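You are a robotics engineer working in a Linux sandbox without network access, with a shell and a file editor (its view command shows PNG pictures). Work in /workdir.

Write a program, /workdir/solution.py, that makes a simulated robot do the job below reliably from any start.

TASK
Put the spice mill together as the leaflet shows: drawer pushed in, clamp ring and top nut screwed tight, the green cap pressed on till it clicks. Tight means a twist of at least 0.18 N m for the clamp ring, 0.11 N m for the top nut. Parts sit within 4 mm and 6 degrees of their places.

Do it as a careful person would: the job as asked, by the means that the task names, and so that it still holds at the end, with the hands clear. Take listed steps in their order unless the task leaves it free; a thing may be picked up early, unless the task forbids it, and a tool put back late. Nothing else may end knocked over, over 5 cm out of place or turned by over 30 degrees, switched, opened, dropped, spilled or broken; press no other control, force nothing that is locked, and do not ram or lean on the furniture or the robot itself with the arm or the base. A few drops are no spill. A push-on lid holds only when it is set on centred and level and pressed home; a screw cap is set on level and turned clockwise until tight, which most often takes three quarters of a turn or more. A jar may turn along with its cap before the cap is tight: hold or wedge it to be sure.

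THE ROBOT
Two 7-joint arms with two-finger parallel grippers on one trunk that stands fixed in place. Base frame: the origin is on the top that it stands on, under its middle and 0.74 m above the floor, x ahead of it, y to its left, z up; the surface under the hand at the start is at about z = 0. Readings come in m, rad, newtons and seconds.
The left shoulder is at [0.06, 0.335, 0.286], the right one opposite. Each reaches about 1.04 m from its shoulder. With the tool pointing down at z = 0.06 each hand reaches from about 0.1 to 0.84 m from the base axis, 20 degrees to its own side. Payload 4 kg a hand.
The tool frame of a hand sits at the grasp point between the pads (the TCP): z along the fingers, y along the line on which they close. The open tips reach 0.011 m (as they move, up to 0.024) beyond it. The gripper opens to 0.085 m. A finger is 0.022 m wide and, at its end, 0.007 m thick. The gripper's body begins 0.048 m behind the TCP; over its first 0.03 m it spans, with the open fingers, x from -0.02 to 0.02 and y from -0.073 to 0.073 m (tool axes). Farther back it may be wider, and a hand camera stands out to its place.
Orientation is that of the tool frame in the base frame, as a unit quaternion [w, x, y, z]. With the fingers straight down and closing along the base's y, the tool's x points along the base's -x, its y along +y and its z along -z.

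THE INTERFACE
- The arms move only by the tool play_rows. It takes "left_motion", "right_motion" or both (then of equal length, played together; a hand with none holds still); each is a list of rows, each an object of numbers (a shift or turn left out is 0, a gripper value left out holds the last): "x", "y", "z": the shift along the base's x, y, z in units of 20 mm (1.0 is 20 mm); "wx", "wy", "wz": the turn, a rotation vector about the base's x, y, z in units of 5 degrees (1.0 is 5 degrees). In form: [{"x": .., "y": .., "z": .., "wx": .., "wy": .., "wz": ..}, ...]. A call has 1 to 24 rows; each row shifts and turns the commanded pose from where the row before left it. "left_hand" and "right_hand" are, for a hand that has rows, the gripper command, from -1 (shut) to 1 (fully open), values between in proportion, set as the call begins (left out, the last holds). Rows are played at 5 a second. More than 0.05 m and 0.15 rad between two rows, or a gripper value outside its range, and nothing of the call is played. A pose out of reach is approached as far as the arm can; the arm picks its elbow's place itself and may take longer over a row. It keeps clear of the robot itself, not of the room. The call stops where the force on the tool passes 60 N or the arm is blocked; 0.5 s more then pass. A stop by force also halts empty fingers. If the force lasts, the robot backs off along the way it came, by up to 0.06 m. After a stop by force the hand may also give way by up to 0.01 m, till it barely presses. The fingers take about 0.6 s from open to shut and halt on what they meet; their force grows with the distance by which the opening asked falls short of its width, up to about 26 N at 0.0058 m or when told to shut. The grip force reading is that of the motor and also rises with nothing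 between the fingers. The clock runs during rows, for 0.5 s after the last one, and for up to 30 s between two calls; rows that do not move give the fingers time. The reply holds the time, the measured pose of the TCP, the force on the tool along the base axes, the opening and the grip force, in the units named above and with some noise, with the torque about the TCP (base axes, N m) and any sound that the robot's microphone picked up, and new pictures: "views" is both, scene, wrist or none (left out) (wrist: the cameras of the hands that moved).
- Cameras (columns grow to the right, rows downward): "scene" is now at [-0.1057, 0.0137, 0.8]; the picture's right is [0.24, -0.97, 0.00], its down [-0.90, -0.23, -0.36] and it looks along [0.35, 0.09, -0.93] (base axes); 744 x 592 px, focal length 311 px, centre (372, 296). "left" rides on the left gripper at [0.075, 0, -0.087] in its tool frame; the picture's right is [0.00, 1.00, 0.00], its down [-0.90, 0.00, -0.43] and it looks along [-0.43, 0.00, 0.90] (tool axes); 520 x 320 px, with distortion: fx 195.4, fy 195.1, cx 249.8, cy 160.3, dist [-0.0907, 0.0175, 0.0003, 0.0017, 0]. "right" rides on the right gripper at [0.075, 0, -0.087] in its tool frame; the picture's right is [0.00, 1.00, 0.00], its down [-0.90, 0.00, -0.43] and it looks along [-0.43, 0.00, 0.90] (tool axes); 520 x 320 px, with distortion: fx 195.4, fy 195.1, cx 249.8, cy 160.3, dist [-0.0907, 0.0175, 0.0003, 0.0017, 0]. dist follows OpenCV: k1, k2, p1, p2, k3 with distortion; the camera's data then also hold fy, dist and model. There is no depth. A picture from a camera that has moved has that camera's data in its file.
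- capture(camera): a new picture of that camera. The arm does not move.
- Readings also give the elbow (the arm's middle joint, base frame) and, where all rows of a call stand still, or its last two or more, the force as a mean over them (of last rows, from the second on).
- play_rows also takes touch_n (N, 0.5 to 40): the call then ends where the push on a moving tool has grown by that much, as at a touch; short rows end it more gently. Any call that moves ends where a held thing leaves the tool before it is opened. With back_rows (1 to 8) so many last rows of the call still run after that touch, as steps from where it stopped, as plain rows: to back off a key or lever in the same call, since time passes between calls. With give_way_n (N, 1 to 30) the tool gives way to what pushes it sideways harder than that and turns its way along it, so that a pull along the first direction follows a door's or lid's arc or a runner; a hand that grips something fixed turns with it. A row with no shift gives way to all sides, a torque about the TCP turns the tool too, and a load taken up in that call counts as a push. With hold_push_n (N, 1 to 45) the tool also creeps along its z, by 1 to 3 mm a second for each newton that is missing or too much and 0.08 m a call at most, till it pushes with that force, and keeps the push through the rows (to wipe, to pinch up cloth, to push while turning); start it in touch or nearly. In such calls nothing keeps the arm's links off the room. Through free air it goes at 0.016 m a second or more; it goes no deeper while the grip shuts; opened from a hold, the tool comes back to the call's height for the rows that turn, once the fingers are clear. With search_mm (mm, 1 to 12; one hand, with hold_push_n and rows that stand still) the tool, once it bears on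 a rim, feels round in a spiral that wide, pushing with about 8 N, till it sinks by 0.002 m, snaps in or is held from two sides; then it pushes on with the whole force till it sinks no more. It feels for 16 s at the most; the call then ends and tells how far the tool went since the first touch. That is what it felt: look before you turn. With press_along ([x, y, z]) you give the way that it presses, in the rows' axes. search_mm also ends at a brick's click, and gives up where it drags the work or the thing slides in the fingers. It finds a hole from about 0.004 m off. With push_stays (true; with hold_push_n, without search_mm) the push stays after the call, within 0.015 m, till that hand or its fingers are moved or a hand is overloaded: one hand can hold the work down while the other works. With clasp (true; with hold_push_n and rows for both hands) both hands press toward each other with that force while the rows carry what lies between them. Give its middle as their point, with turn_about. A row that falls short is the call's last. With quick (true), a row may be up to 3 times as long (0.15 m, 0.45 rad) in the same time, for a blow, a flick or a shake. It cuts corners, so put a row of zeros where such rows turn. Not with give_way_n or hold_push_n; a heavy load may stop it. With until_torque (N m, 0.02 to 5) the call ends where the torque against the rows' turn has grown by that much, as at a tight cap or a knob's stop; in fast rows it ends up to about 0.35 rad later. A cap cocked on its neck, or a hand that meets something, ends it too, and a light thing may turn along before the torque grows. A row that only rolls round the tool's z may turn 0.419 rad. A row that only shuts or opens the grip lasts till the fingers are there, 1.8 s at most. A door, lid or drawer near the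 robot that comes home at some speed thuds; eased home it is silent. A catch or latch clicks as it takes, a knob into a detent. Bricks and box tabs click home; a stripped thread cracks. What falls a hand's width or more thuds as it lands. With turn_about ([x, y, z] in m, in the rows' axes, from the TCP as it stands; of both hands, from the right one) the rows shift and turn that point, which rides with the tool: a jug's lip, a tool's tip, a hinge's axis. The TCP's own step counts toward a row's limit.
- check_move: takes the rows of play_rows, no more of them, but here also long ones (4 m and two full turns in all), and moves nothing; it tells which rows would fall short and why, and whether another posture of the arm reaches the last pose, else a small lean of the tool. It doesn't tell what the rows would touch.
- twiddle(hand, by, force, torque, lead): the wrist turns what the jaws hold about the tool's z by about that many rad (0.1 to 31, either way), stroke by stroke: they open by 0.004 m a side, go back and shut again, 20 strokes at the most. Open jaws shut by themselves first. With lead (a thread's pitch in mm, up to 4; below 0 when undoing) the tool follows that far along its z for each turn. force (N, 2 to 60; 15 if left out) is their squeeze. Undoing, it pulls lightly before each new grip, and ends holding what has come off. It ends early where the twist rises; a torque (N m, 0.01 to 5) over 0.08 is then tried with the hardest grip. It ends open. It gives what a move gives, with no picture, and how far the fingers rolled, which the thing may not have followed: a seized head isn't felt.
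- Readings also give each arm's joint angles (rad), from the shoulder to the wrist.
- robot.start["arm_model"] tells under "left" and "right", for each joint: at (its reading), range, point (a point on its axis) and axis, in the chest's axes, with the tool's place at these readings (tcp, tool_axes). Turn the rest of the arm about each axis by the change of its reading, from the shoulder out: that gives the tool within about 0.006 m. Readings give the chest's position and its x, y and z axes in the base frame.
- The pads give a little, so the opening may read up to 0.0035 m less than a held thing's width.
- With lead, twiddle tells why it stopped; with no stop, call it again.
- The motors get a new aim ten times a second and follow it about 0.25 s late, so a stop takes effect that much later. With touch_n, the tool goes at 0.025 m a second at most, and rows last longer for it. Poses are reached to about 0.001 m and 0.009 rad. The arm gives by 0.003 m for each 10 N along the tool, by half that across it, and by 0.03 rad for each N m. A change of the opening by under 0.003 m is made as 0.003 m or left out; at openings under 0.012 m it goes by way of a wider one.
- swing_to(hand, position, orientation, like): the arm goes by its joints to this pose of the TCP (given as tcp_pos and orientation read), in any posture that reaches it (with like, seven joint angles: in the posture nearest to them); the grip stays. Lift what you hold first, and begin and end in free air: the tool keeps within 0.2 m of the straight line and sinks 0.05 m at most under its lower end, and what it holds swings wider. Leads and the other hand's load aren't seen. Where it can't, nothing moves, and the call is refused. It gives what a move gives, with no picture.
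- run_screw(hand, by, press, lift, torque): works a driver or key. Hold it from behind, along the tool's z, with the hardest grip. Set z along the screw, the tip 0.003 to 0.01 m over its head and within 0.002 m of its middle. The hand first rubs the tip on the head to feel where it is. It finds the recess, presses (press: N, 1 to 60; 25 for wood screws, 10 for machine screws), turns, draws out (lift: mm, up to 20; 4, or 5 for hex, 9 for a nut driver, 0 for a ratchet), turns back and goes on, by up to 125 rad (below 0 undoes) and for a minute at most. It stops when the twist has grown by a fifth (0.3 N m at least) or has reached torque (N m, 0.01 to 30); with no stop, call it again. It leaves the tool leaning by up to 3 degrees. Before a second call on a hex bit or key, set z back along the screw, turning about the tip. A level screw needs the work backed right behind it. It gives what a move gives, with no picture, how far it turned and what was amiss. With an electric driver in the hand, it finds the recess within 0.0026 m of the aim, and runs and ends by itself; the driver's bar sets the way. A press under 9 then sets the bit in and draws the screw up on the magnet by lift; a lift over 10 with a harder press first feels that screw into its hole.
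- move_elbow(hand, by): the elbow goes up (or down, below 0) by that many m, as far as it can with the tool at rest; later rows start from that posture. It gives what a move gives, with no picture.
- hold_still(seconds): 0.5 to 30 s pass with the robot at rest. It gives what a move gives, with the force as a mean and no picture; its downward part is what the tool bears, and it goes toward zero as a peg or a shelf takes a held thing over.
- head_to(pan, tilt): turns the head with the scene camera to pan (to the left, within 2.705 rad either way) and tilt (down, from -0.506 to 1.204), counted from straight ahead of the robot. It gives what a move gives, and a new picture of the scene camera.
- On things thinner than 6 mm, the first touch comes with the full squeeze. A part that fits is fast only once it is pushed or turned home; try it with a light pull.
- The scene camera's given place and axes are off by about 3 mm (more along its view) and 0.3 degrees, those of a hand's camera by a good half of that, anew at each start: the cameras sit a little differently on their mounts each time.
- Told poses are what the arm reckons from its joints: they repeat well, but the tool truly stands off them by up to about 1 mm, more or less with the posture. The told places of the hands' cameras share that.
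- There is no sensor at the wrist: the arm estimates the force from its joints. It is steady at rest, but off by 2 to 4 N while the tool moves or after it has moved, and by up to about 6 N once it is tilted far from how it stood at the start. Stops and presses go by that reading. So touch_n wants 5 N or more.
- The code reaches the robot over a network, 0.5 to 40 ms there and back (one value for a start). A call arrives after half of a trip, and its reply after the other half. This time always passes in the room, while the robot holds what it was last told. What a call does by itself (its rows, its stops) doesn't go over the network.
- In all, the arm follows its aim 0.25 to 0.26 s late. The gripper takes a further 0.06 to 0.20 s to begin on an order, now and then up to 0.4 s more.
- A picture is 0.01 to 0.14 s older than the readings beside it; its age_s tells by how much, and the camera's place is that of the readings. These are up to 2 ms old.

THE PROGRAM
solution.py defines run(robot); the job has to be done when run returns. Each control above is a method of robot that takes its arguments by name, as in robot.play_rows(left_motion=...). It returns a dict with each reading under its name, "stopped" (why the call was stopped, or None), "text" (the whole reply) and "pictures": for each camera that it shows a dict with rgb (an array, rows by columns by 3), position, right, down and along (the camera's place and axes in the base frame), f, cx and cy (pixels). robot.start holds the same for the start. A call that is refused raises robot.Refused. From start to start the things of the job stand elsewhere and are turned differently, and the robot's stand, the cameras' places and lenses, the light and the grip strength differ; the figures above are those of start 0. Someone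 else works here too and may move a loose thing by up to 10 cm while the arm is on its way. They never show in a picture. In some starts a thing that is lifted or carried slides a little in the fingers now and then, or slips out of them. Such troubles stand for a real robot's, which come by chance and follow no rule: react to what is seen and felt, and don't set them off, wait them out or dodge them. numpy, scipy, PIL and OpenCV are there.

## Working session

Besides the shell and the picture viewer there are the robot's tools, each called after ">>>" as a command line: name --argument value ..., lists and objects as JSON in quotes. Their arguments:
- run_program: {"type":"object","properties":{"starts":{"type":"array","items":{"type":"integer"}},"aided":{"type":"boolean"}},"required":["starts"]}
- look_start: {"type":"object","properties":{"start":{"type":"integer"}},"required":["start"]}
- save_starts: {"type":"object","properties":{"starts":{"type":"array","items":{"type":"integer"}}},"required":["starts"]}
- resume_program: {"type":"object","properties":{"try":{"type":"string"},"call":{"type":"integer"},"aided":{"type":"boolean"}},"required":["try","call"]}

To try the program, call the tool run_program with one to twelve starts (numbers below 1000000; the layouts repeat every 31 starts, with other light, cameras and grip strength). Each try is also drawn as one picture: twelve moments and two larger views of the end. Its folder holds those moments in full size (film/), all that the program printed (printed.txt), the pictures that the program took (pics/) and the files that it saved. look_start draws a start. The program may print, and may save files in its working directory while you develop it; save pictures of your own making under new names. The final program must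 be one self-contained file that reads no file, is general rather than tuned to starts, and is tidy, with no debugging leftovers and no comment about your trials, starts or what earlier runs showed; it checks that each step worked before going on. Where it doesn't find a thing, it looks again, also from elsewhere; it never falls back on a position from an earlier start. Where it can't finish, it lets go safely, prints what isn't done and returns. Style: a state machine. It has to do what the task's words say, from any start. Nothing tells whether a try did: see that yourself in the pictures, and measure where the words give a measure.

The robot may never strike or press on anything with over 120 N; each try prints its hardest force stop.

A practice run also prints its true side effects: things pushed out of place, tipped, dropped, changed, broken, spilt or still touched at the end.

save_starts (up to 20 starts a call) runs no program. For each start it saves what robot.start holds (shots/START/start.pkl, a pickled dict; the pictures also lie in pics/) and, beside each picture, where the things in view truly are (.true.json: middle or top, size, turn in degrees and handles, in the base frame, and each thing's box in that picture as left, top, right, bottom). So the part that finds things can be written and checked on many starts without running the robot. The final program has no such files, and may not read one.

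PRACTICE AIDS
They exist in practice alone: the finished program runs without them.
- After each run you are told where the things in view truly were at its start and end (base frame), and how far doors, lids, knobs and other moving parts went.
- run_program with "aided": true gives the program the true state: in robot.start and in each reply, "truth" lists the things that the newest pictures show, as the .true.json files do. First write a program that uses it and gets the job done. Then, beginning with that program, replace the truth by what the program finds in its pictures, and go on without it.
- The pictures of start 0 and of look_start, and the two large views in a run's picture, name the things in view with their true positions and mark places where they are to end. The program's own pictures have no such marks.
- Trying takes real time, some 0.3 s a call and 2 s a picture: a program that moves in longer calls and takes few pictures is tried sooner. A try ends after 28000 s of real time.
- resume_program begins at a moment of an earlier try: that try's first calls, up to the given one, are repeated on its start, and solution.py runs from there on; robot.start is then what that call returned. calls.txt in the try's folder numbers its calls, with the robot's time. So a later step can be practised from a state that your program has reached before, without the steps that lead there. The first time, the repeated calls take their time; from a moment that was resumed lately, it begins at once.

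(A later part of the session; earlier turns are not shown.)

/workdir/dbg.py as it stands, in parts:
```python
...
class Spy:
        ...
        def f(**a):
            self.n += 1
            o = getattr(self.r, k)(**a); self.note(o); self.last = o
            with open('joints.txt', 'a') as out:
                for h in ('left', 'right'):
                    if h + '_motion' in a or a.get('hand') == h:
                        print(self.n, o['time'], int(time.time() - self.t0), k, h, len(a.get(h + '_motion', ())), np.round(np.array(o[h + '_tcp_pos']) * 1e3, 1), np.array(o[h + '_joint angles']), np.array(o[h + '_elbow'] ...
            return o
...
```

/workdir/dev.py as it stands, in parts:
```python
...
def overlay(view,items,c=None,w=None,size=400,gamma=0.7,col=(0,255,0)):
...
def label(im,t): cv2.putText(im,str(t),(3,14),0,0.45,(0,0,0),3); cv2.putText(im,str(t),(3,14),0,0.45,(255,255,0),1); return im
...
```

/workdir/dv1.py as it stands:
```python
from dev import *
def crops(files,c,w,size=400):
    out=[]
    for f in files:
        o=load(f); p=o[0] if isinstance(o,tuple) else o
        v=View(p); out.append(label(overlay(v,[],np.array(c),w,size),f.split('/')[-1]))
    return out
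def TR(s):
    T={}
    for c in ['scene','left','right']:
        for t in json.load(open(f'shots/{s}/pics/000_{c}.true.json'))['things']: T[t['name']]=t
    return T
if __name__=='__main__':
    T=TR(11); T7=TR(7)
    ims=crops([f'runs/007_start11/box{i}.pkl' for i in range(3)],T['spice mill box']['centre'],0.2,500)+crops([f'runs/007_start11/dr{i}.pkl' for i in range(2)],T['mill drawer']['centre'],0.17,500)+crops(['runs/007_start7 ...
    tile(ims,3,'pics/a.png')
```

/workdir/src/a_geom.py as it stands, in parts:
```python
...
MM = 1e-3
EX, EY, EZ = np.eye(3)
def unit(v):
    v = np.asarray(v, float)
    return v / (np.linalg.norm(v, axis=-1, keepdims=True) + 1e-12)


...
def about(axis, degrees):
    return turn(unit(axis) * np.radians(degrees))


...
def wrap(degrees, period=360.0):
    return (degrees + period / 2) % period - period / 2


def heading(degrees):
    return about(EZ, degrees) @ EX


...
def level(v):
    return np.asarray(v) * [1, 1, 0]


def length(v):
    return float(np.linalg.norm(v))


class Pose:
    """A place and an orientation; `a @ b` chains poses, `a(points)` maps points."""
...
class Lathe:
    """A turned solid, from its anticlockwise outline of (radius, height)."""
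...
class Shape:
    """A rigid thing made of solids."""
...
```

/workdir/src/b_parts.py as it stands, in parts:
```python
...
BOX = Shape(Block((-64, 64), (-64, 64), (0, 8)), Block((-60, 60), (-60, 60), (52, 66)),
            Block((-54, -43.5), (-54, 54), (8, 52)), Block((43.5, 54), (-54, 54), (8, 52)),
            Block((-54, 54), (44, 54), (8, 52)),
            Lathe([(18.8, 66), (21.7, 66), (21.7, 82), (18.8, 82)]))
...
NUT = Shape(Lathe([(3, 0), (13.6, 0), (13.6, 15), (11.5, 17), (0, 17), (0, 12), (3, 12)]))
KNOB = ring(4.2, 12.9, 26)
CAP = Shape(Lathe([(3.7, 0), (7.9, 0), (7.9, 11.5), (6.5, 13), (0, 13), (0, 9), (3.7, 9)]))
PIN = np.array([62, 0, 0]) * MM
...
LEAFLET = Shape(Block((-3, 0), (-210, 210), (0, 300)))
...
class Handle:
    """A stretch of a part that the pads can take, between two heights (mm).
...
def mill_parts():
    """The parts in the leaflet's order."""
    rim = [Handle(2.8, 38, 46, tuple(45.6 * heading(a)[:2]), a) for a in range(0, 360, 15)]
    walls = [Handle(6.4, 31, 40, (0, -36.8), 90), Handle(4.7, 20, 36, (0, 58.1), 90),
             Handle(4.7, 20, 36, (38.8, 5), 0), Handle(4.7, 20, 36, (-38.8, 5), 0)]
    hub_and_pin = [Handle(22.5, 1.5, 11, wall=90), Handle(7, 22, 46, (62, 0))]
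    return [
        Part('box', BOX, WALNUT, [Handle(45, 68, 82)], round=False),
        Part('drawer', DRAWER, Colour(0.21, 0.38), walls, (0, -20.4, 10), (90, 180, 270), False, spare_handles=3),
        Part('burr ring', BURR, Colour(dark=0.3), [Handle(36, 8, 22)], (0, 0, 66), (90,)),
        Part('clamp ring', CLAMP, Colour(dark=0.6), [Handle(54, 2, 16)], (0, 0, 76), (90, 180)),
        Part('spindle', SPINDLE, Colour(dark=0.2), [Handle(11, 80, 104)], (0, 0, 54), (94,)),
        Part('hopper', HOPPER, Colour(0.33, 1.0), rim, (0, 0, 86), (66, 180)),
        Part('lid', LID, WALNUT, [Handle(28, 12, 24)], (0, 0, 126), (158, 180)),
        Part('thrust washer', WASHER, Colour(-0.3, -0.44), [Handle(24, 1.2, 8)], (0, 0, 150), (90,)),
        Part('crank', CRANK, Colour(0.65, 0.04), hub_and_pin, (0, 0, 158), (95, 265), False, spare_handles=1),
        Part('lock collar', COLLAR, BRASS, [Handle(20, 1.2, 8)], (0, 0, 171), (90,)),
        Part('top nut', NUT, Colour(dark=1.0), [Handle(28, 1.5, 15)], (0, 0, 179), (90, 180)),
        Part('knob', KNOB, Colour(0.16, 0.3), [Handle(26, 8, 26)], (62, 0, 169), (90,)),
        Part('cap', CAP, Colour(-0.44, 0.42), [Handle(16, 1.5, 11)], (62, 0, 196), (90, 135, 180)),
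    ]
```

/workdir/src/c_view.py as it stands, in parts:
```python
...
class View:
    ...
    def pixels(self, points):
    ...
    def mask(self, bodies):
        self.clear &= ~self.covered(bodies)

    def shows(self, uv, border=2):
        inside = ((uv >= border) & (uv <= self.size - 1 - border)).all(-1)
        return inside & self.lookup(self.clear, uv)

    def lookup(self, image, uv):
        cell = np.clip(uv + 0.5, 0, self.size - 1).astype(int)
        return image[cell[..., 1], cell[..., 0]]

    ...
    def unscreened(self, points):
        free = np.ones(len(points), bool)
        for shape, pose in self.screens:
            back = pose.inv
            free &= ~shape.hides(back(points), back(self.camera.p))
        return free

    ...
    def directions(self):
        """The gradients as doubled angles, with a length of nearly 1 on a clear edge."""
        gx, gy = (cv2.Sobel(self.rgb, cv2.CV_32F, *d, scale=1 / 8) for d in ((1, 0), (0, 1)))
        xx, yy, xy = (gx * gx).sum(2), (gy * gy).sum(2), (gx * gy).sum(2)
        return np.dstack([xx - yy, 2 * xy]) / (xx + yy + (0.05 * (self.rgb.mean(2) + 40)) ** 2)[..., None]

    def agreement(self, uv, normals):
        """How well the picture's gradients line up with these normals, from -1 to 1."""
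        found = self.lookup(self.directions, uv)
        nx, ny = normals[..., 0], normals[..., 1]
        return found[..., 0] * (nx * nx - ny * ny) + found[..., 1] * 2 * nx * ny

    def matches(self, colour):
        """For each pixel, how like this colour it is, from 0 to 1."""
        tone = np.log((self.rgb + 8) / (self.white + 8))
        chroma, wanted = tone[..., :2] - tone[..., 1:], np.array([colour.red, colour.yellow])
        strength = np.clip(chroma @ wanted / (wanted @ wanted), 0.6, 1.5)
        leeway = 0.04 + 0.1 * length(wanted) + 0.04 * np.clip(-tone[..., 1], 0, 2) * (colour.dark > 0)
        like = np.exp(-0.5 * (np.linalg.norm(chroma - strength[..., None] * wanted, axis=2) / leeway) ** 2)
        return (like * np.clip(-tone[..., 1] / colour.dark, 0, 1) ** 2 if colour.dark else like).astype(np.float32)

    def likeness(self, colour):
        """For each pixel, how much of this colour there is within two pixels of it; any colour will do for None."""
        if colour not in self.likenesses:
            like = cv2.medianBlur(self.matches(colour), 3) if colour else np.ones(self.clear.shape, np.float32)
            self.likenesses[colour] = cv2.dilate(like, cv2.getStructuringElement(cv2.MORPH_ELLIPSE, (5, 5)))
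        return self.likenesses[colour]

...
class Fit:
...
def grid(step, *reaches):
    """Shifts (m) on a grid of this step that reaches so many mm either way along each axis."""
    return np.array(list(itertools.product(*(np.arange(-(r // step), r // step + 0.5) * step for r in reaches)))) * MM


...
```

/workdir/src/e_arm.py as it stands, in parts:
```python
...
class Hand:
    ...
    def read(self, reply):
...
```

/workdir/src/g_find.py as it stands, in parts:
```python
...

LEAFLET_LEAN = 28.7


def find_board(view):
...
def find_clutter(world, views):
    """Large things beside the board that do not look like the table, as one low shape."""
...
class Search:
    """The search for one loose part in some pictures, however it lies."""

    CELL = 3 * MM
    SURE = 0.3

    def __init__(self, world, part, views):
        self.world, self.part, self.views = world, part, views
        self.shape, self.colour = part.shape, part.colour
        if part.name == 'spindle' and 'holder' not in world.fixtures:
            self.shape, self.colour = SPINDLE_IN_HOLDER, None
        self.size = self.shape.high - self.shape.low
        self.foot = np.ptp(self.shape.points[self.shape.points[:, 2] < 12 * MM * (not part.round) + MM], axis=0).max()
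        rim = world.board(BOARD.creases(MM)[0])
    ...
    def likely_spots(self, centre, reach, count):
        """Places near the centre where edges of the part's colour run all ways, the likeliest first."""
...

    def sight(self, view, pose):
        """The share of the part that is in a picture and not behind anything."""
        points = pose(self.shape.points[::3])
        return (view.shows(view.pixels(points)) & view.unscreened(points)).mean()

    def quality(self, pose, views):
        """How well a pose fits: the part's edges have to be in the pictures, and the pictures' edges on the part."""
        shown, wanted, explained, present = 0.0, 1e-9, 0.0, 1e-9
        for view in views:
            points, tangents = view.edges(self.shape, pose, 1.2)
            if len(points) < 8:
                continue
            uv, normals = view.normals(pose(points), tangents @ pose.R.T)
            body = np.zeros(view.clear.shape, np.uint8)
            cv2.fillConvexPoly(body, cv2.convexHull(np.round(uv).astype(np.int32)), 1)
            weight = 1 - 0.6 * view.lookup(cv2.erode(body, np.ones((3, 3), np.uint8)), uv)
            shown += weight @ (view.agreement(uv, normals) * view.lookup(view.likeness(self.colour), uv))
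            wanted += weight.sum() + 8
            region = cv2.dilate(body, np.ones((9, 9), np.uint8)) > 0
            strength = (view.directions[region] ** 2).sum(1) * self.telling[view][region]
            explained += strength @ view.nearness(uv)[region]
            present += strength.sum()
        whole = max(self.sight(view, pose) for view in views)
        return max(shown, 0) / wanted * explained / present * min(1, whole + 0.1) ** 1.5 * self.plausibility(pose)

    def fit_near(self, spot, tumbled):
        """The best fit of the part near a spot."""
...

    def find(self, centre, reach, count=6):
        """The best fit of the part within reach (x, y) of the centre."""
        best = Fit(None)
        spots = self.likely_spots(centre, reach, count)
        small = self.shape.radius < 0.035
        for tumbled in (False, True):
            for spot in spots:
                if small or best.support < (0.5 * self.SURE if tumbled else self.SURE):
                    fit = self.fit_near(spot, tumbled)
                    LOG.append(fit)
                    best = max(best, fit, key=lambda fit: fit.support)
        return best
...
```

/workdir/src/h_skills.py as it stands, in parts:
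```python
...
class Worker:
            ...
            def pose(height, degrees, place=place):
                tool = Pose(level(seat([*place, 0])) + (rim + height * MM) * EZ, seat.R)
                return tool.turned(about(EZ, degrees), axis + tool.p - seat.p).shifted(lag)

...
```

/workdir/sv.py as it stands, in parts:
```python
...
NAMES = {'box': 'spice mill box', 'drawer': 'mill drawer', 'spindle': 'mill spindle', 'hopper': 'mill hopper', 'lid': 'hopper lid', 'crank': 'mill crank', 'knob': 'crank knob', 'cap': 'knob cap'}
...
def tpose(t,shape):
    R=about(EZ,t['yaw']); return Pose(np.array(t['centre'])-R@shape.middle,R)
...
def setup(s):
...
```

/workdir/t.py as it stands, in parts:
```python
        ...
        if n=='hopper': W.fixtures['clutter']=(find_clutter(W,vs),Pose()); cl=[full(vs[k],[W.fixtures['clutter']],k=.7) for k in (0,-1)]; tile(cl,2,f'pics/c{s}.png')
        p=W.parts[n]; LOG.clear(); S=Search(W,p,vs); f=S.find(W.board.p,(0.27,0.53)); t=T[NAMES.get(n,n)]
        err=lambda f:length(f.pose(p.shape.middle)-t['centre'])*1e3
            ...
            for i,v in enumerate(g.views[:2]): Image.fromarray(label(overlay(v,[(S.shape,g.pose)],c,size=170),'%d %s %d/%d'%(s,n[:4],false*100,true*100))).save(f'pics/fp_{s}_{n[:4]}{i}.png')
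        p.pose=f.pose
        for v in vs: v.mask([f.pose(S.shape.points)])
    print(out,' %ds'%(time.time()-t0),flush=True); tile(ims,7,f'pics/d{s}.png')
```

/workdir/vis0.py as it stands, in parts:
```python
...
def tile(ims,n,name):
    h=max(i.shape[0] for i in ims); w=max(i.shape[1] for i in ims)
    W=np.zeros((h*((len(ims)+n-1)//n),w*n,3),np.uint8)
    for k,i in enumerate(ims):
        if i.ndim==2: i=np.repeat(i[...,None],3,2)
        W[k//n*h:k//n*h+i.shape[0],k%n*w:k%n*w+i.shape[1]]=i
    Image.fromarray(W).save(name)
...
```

View /workdir/pics/a.png

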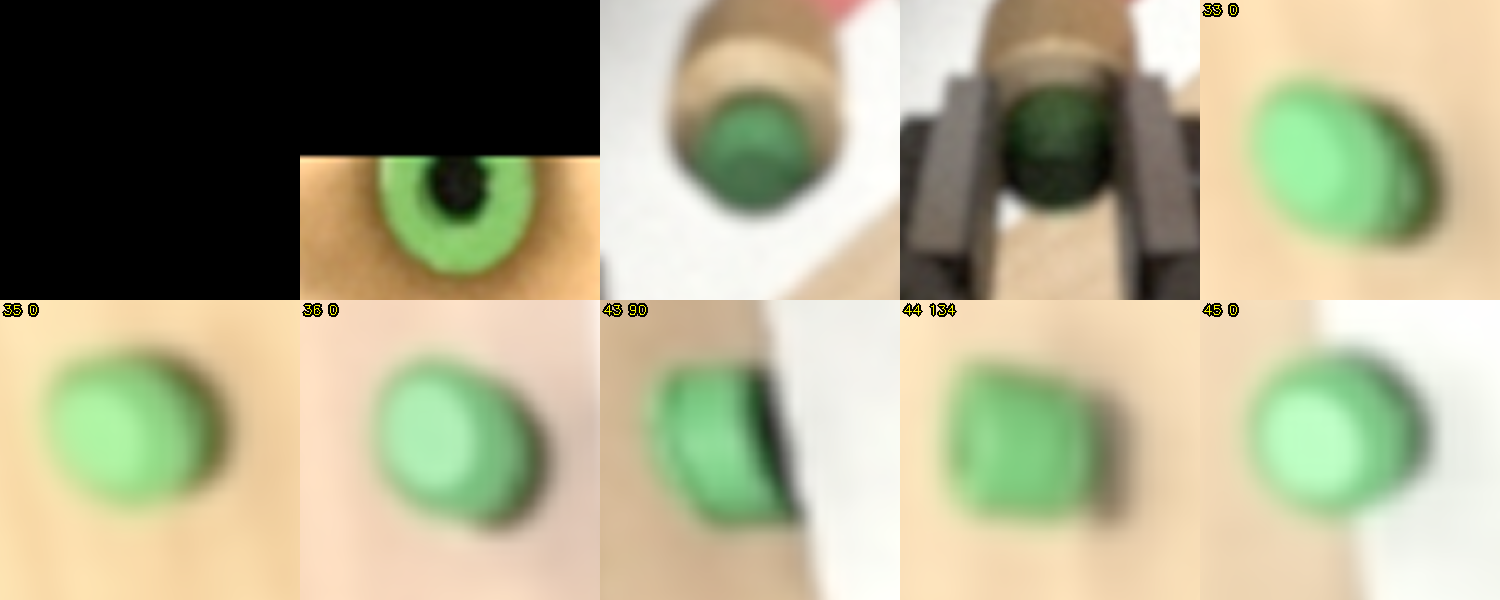

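```bash
cd /workdir; python3 - <<'EOF'
p='src/b_parts.py'; s=open(p).read()
s=s.replace("CAP = Shape(Lathe([(3.7, 0), (7.9, 0), (7.9, 11.5), (6.5, 13), (0, 13), (0, 9), (3.7, 9)]))","CAP = Shape(Lathe([(3.3, 0), (7.9, 0), (7.9, 10), (5, 13), (0, 13), (0, 9), (3.3, 9)]))")
s=s.replace("[Handle(16, 1.5, 11)]","[Handle(16, 1.5, 10)]")
open(p,'w').write(s)
p='src/c_view.py'; s=open(p).read()
s=s.replace("(0.05 * (self.rgb.mean(2) + 40)) ** 2)","(0.05 * (self.rgb.mean(2) + 25)) ** 2)")
s=s.replace("leeway = 0.04 + 0.1 * length(wanted) + 0.04 * np.clip(-tone[..., 1], 0, 2) * (colour.dark > 0)","leeway = 0.04 + 0.12 * length(wanted) + 0.05 * np.clip(-tone[..., 1], 0, 1.5)")
open(p,'w').write(s)
p='src/g_find.py'; s=open(p).read()
s=s.replace('''    def sight(self''','''    def right_way_up(self, pose, view):
        """For a part with one open end: whether the end in sight has the dark hole that it should, from 0.5 to 1."""
        facing = unit(view.camera.p - pose.p) @ pose.z
        if self.shape not in (NUT, CAP) or abs(facing) < 0.4:
            return 1.0
        height = self.size[2] * (facing > 0) * EZ
        middle, rim = (np.log(view.lookup(view.rgb, view.pixels(pose(
            [height + radius * heading(a) for a in range(0, 360, 30)]))).mean(1) + 8) for radius in (MM, 5.5 * MM))
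        hole = np.clip((np.median(rim) - np.quantile(middle, 0.25) - 0.2) / 0.3, 0, 1)
        return 1 - 0.5 * abs(hole - (facing < 0))

    def sight(self''')
s=s.replace("shown += weight @ (view.agreement(uv, normals) * view.lookup(view.likeness(self.colour), uv))","agreement = view.agreement(uv, normals) * view.lookup(view.likeness(self.colour), uv)\n            shown += weight @ agreement * self.right_way_up(pose, view)")
i=s.index('    def find(self')
s=s[:i]+'''    def best(self, spots):
        """The best fit of the part near any of these spots."""
        best = Fit(None)
        small = self.shape.radius < 0.035
        for tumbled in (False, True)[:1 + (bool(self.part.tumbles) and self.shape is self.part.shape)]:
            for spot in spots:
                if small or best.support < (FAINT if tumbled else CLEAR):
                    fit = self.fit_near(level(spot), tumbled)
                    LOG.append(fit)
                    best = max(best, fit, key=lambda fit: fit.support)
        return best

    def anywhere(self, centre, reach):
        return self.best(self.likely_spots(centre, reach, 6))
LOG = []


def plate_signs(view, pose):
    """For each quarter turn of a box so posed, how clearly the brass plate of its front shows; None if out of sight."""
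    tone = np.log(view.rgb + 8)
    signs = []
    for quarter in range(4):
        side = pose @ Pose(R=about(EZ, 90 * quarter))
        strips = [side(grid(1, 6, 0, 2) * [2, 1, 1] + np.array([x, -60, 59]) * MM) for x in (0, -38, 38)]
        if unit(view.camera.p - strips[0][0]) @ -side.R[:, 1] < 0.35 or not all(
                (view.shows(view.pixels(strip)) & view.unscreened(strip)).mean() > 0.8 for strip in strips):
            signs.append(None)
            continue
        brass = [np.median(view.lookup(tone, view.pixels(strip)) @ [-1, 2, -1]) for strip in strips]
        signs.append(brass[0] - max(brass[1:]))
    return signs
'''
s=s.replace("    SURE = 0.3\n","").replace("LEAFLET_LEAN = 28.7\n","LEAFLET_LEAN = 28.7\nFAINT, CLEAR = 0.14, 0.23\n")
open(p,'w').write(s)
s=open('t.py').read()
s=s.replace("S.find(W.board.p,(0.27,0.53))","S.anywhere(W.board.p,(0.27,0.53))")
s=s.replace("        p.pose=f.pose\n","""        if n=='box':
            P=min((f.pose@Pose(R=about(EZ,90*q)) for q in range(4)),key=lambda P:abs(wrap(P.yaw-t['yaw']))); sg=list(zip(*[plate_signs(v,P) for v in vs]))
            print('   plate',[[int(x*100) for x in q if x is not None] for q in sg])
        p.pose=f.pose
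""")
open('t.py','w').write(s)
EOF
rm -f pics/fp_*; ./both t.py "31 33 35 36 0 1 2" "40 43 44 45 5 7 13"
```

```text
   plate [[], [-2, -1], [-4], []]
31  box 26/0  hopp 29/0  lid 32/0  draw 30/0  cran 46/0  thru 57/0  cap 36/0  clam 43/9  top  50/14 burr 25/12 [e5 t0/0 y0] spin 27/0  lock 41/23 knob 48/13  17s
   plate [[], [], [], []]
33  box 26/0  hopp 31/0  lid 45/0  draw 33/0  cran 57/0  thru 49/0  cap 44/0  clam 39/14 top  22/13 [e6 t0/90 y0] burr 35/12 spin 23/0  lock 40/15 knob 33/15  15s
   plate [[], [], [], []]
35  box 26/0  hopp 54/0  lid 43/0  draw 19/9  cran 49/0  thru 40/0  cap 44/0  clam 21/7  top  42/12 burr 30/16 spin 21/6  lock 35/16 knob 49/9   44s
   plate [[], [], [], []]
36  box 32/0  hopp 36/0  lid 44/0  draw 35/0  cran 50/0  thru 57/0  cap 51/0  clam 51/15 top  26/11 [e6 t0/33 y0] burr 48/9  spin 32/0  lock 40/17 knob 30/12  19s
   plate [[], [-1], [], []]
 0  box 21/4  hopp 36/0  lid 34/0  draw 34/0  cran 45/0  thru 62/0  cap 38/0  clam 40/10 top  58/12 burr 42/17 spin 27/0  lock 64/17 knob 38/19  25s
   plate [[], [], [], []]
 1  box 33/0  hopp 59/7  lid 49/0  draw 29/0  cran 43/0  thru 38/0  cap 60/0  clam 33/9  top  20/8  burr 36/8  spin 18/5  lock 42/20 knob 44/13  16s
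   plate [[], [], [], []]
 2  box 30/0  hopp 35/0  lid 47/0  draw 35/0  cran 54/0  thru 37/0  cap 38/1  clam 33/11 top  18/12 [e6 t0/90 y0] burr 34/12 spin 29/0  lock 45/15 knob 30/10  15s
   plate [[], [], [], []]
40  box 24/0  hopp 26/0  [e8 t7/0 y0] lid 44/0  draw 32/0  cran 49/0  thru 52/0  cap 62/0  clam 37/11 top  60/16 burr 30/12 spin 27/0  lock 39/15 knob 50/15  16s
   plate [[], [0, -1], [], []]
43  box 28/0  hopp 50/0  lid 44/0  draw 31/0  cran 48/0  thru 49/0  cap 33/0  [e2 t0/90 y0] clam 32/18 top  24/15 [e8 t0/33 y0] burr 26/13 spin 23/0  lock 41/15 knob 42/14  19s
   plate [[24], [-1], [], []]
44  box 24/0  hopp  6/7  [e554 t0/14 y0] lid 43/0  draw 16/8  cran 51/0  thru 61/0  cap 43/0  [e3 t0/134 y0] clam 54/10 top  48/9  burr 25/13 [e6 t38/29 y0] spin 35/0  lock 62/11 knob 44/9   51s
   plate [[24], [], [], [-7]]
45  box 33/0  hopp 54/0  lid 41/0  draw 40/0  cran 48/0  [e5 t4/0 y0] thru 61/0  cap 43/0  clam 40/15 top  55/13 burr 36/11 spin 33/0  lock 62/12 knob 38/10  23s
   plate [[], [], [], []]
 5  box 21/5  hopp 36/0  lid 43/0  draw 29/0  cran 54/0  thru 56/0  cap 52/0  clam 44/10 top  22/11 [e6 t0/33 y0] burr 46/22 spin 27/9  lock 41/13 knob 27/11  23s
   plate [[], [], [], []]
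 7  box 29/0  hopp 18/6  [e10 t0/0 y0] lid 47/0  draw  0/0  [e24 t0/0 y-179] cran 38/0  thru 52/0  cap 58/0  clam 50/12 top  56/10 burr 40/15 spin 26/5  lock 48/39 knob 48/12  24s
   plate [[], [-6], [], []]
13  box 29/0  hopp 34/0  lid 43/0  draw 33/0  cran 51/0  thru 54/0  cap 39/0  [e3 t0/134 y0] clam 42/13 top  45/12 burr 23/13 [e2 t38/29 y0] spin 25/0  lock 63/14 knob 43/14  20s
```

```bash
cd /workdir; grep -h "box \[" runs/02[3-7]*/printed.txt | cut -c1-110 | head -20; grep -h "^tw " runs/023*/printed.txt runs/026*/printed.txt | sed 's/.*| *//; ' | cut -c1-300 | head; grep -h "^{" runs/023*/printed.txt runs/026*/printed.txt | cut -c1-400; grep -h twiddle runs/026*/joints.txt runs/023*/joints.txt | cut -c1-80,230-420 | head; grep -h "in hand\|tight\|  crank\|fit lid" runs/02[3-7]*/printed.txt | cut -c1-130
```

```text
spindle_over box [-1.27  0.42 -0.08] 0.35 0.71 187
hopper_over box [ 0.55  1.55 -0.04] -0.07 0.72 198
lid_over box [ 0.35 -0.14 -0.02] -0.04 0.78 183
thrust washer_over box [-0.63 -1.24  0.02] 0.21 0.63 156
crank_over box [ 0.09 -0.12 -0.  ] -0.02 0.63 156
lock collar_over box [-0.06  0.08 -0.  ] -0.04 0.65 157
top nut_over box [ 0.73  1.26 -0.01] -0.04 0.79 189
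crank_over box [-0.03 -0.36 -0.02] 0.04 0.64 154
lock collar_over box [0.04 0.04 0.02] -0.03 0.63 154
top nut_over box [ 0.75  1.56 -0.03] -0.09 0.8 189
nut_done box [-0.07 -1.09  0.  ] -0.13 0.69 188
nut_done box [-1.04 -0.24 -0.01] -0.42 0.71 196
knob_over box [ 1.19 -1.06  0.05] 0.26 0.7 120
cap_over box [-0.04 -0.31  0.04] 0.03 0.69 118
knob_over box [ 0.76 -0.81  0.11] 0.31 0.71 73
cap_over box [ 0.01 -0.05  0.03] 0.13 0.72 68
strokes: 4
strokes: 4
stopped: the twist at the wrist rose to the torque asked for
strokes: 3
stopped: the twist at the wrist rose to the torque asked for
{'stopped': 'the twist at the wrist rose to the torque asked for', 'time': 264.2, 'fingers rolled': 0.733, 'strokes': 2}
222 533.7 91 twiddle right 0 [310.9  11.  220.9] [ 1.43  0.4   0.69  1.73 -0.28 
240 622.3 502 twiddle right 0 [310.9  11.3 217.3] [ 1.66  0.52  1.08  1.75 -0.49
243 642.8 571 twiddle right 0 [310.7  13.7 217.3] [ 1.08  0.36  0.2   1.72 -0.09ed for
87 203.5 twiddle right 0 [311.9  10.4 113.2] [ 1.46  0.61  0.78  1.89 -0.56  0.8
89 249.1 twiddle right 0 [311.8  10.9 111.2] [ 1.3   0.56  0.54  1.88 -0.39  0.8
91 264.2 twiddle right 0 [311.8  10.2 111. ] [ 1.31  0.56  0.55  1.89 -0.4   0.8r
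spindle_over hold [-0.33  0.   38.6 ] tight [0.15 0.06 0.  ] 0.4
hopper_over hold [  0.77 -45.59  39.28] tight [ 0.06 -0.03 -0.01] 0.28
lid_over hold [ 0.13  0.02 24.1 ] tight [-1.02  0.06  0.04] 0.68
thrust washer_over hold [-0.  -0.  21.9] tight [-0.13 -0.03  0.  ] 0.45
crank_over hold [-25.87  15.13   3.5 ] tight [ 1.02 -0.02  0.01] 0.33
lock collar_over hold [ 0.06  0.11 21.5 ] tight [0.35 0.05 0.01] 0.46
top nut_over hold [ 0.41  0.08 16.  ] tight [-0.84  0.08  0.01] 0.53
  fit lid [311.32  10.98 138.44] [0. 0. 0.] 0.55 168
crank in hand [-1.11 -0.03 -0.01] [-0.   -0.   -0.26] 0.56 161
  fit lid [310.73  11.31 138.44] [-0.  0.  0.] 0.57 166
lock collar in hand [ 0.02 -0.    0.01] [-0.  0.  0.] 0.52 45
  fit lid [310.97  10.3  138.44] [ 0. -0. -0.] 0.61 160
top nut in hand [-1.6   0.    0.03] [-0.  0.  0.] 0.61 84
  crank [310.89  10.04 169.93] 162.1 0.1 0.63 144 pin [252.42  28.91 216.02]
  crank [311.1   10.09 169.95] 89.9 0.0 0.55 129 pin [311.19  71.61 215.93]
  crank [311.48  10.66 169.89] 90.3 0.2 0.39 179 pin [310.95  72.08 216.  ]
  fit lid [311.02  10.66 138.43] [ 0. -0.  0.] 0.6 159
  crank [311.25  10.7  169.96] 90.1 0.2 0.48 170 pin [311.27  72.15 216.03]
knob in hand [0.07 0.11 0.01] [ 0. -0. -0.] 0.54 56
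  fit lid [311.18  11.19 138.42] [ 0. -0. -0.] 0.6 157
  crank [311.24   9.84 170.01] 87.2 0.4 0.35 130 pin [314.57  71.2  216.09]
cap in hand [-0.34 -0.03  0.01] [-0.  0. -0.] 0.45 40
  fit lid [310.73  10.67 138.42] [ 0. -0.  0.] 0.59 137
  crank [309.32  12.71 170.04] 89.6 0.0 0.54 180 pin [309.79  74.72 215.53]
knob in hand [-0.18  0.09  0.04] [ 0. -0.  0.] 0.72 59
  fit lid [311.28  10.49 138.41] [0. 0. 0.] 0.54 137
  crank [309.58  11.68 170.06] 89.7 0.0 0.57 98 pin [309.9   73.68 215.57]
cap in hand [-1.14  0.01  0.  ] [ 0. -0. -0.] 0.39 37
```

```bash
cd /workdir; cat > t2.py <<'EOF'
from sv import *
BASE=Shape(Lathe([(0,0),(48,0),(48,300),(0,300)]))
ims=[]
for s,n in ((44,'hopper'),(40,'hopper'),(7,'hopper'),(7,'drawer'),(35,'drawer'),(44,'drawer')):
    vs,T,W=setup(s)
    for v in vs: v.mask([pose((sh if sh is LEAFLET else BASE).points) for sh,pose in W.fixtures.values()])
    for v in vs: v.mask([tpose(T['spice mill box'],BOX)(BOX.points)])
    W.fixtures['clutter']=(find_clutter(W,vs),Pose())
    S=Search(W,W.parts[n],vs); sp=S.likely_spots(W.board.p,(.27,.53),3); c=np.array(T[NAMES.get(n,n)]['centre']); f=S.fit_near(level(c),False)
    print(n,c,np.round((sp-c)[:,:2]*1e3).tolist(),round(f.support,2),np.round((f.pose(S.shape.middle)-c)*1e3),round(f.pose.tilt))
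    for v in f.views[:2]: ims.append(label(overlay(v,[(S.shape,f.pose)],c,0.18,300),f'{s} {v.name}'))
tile(ims,6,'pics/a.png')
EOF
python3 t2.py
```

```text
hopper [ 0.51 -0.06  0.03] [[-188.0, 544.0], [31.0, 4.0], [97.0, 673.0]] 0.42 [-4.  0. -3.] 14
hopper [ 0.47 -0.1   0.04] [[29.0, 20.0], [-121.0, 569.0], [128.0, 659.0]] 0.56 [ 0.  1. -0.] 0
hopper [ 0.47 -0.03  0.04] [[37.0, 2.0], [-230.0, 536.0], [-194.0, 614.0]] 0.58 [-0.  0. -0.] 0
drawer [0.25 0.53 0.03] [[27.0, 54.0], [240.0, -525.0], [-159.0, -516.0]] 0.37 [-2.  1. -0.] 0
drawer [0.3  0.4  0.03] [[-27.0, -13.0], [105.0, -535.0], [297.0, 149.0]] 0.2 [ 1.  0. -0.] 0
drawer [0.34 0.48 0.03] [[-21.0, 5.0], [246.0, 161.0], [-258.0, -463.0]] 0.39 [ 4. -1. -0.] 0
```

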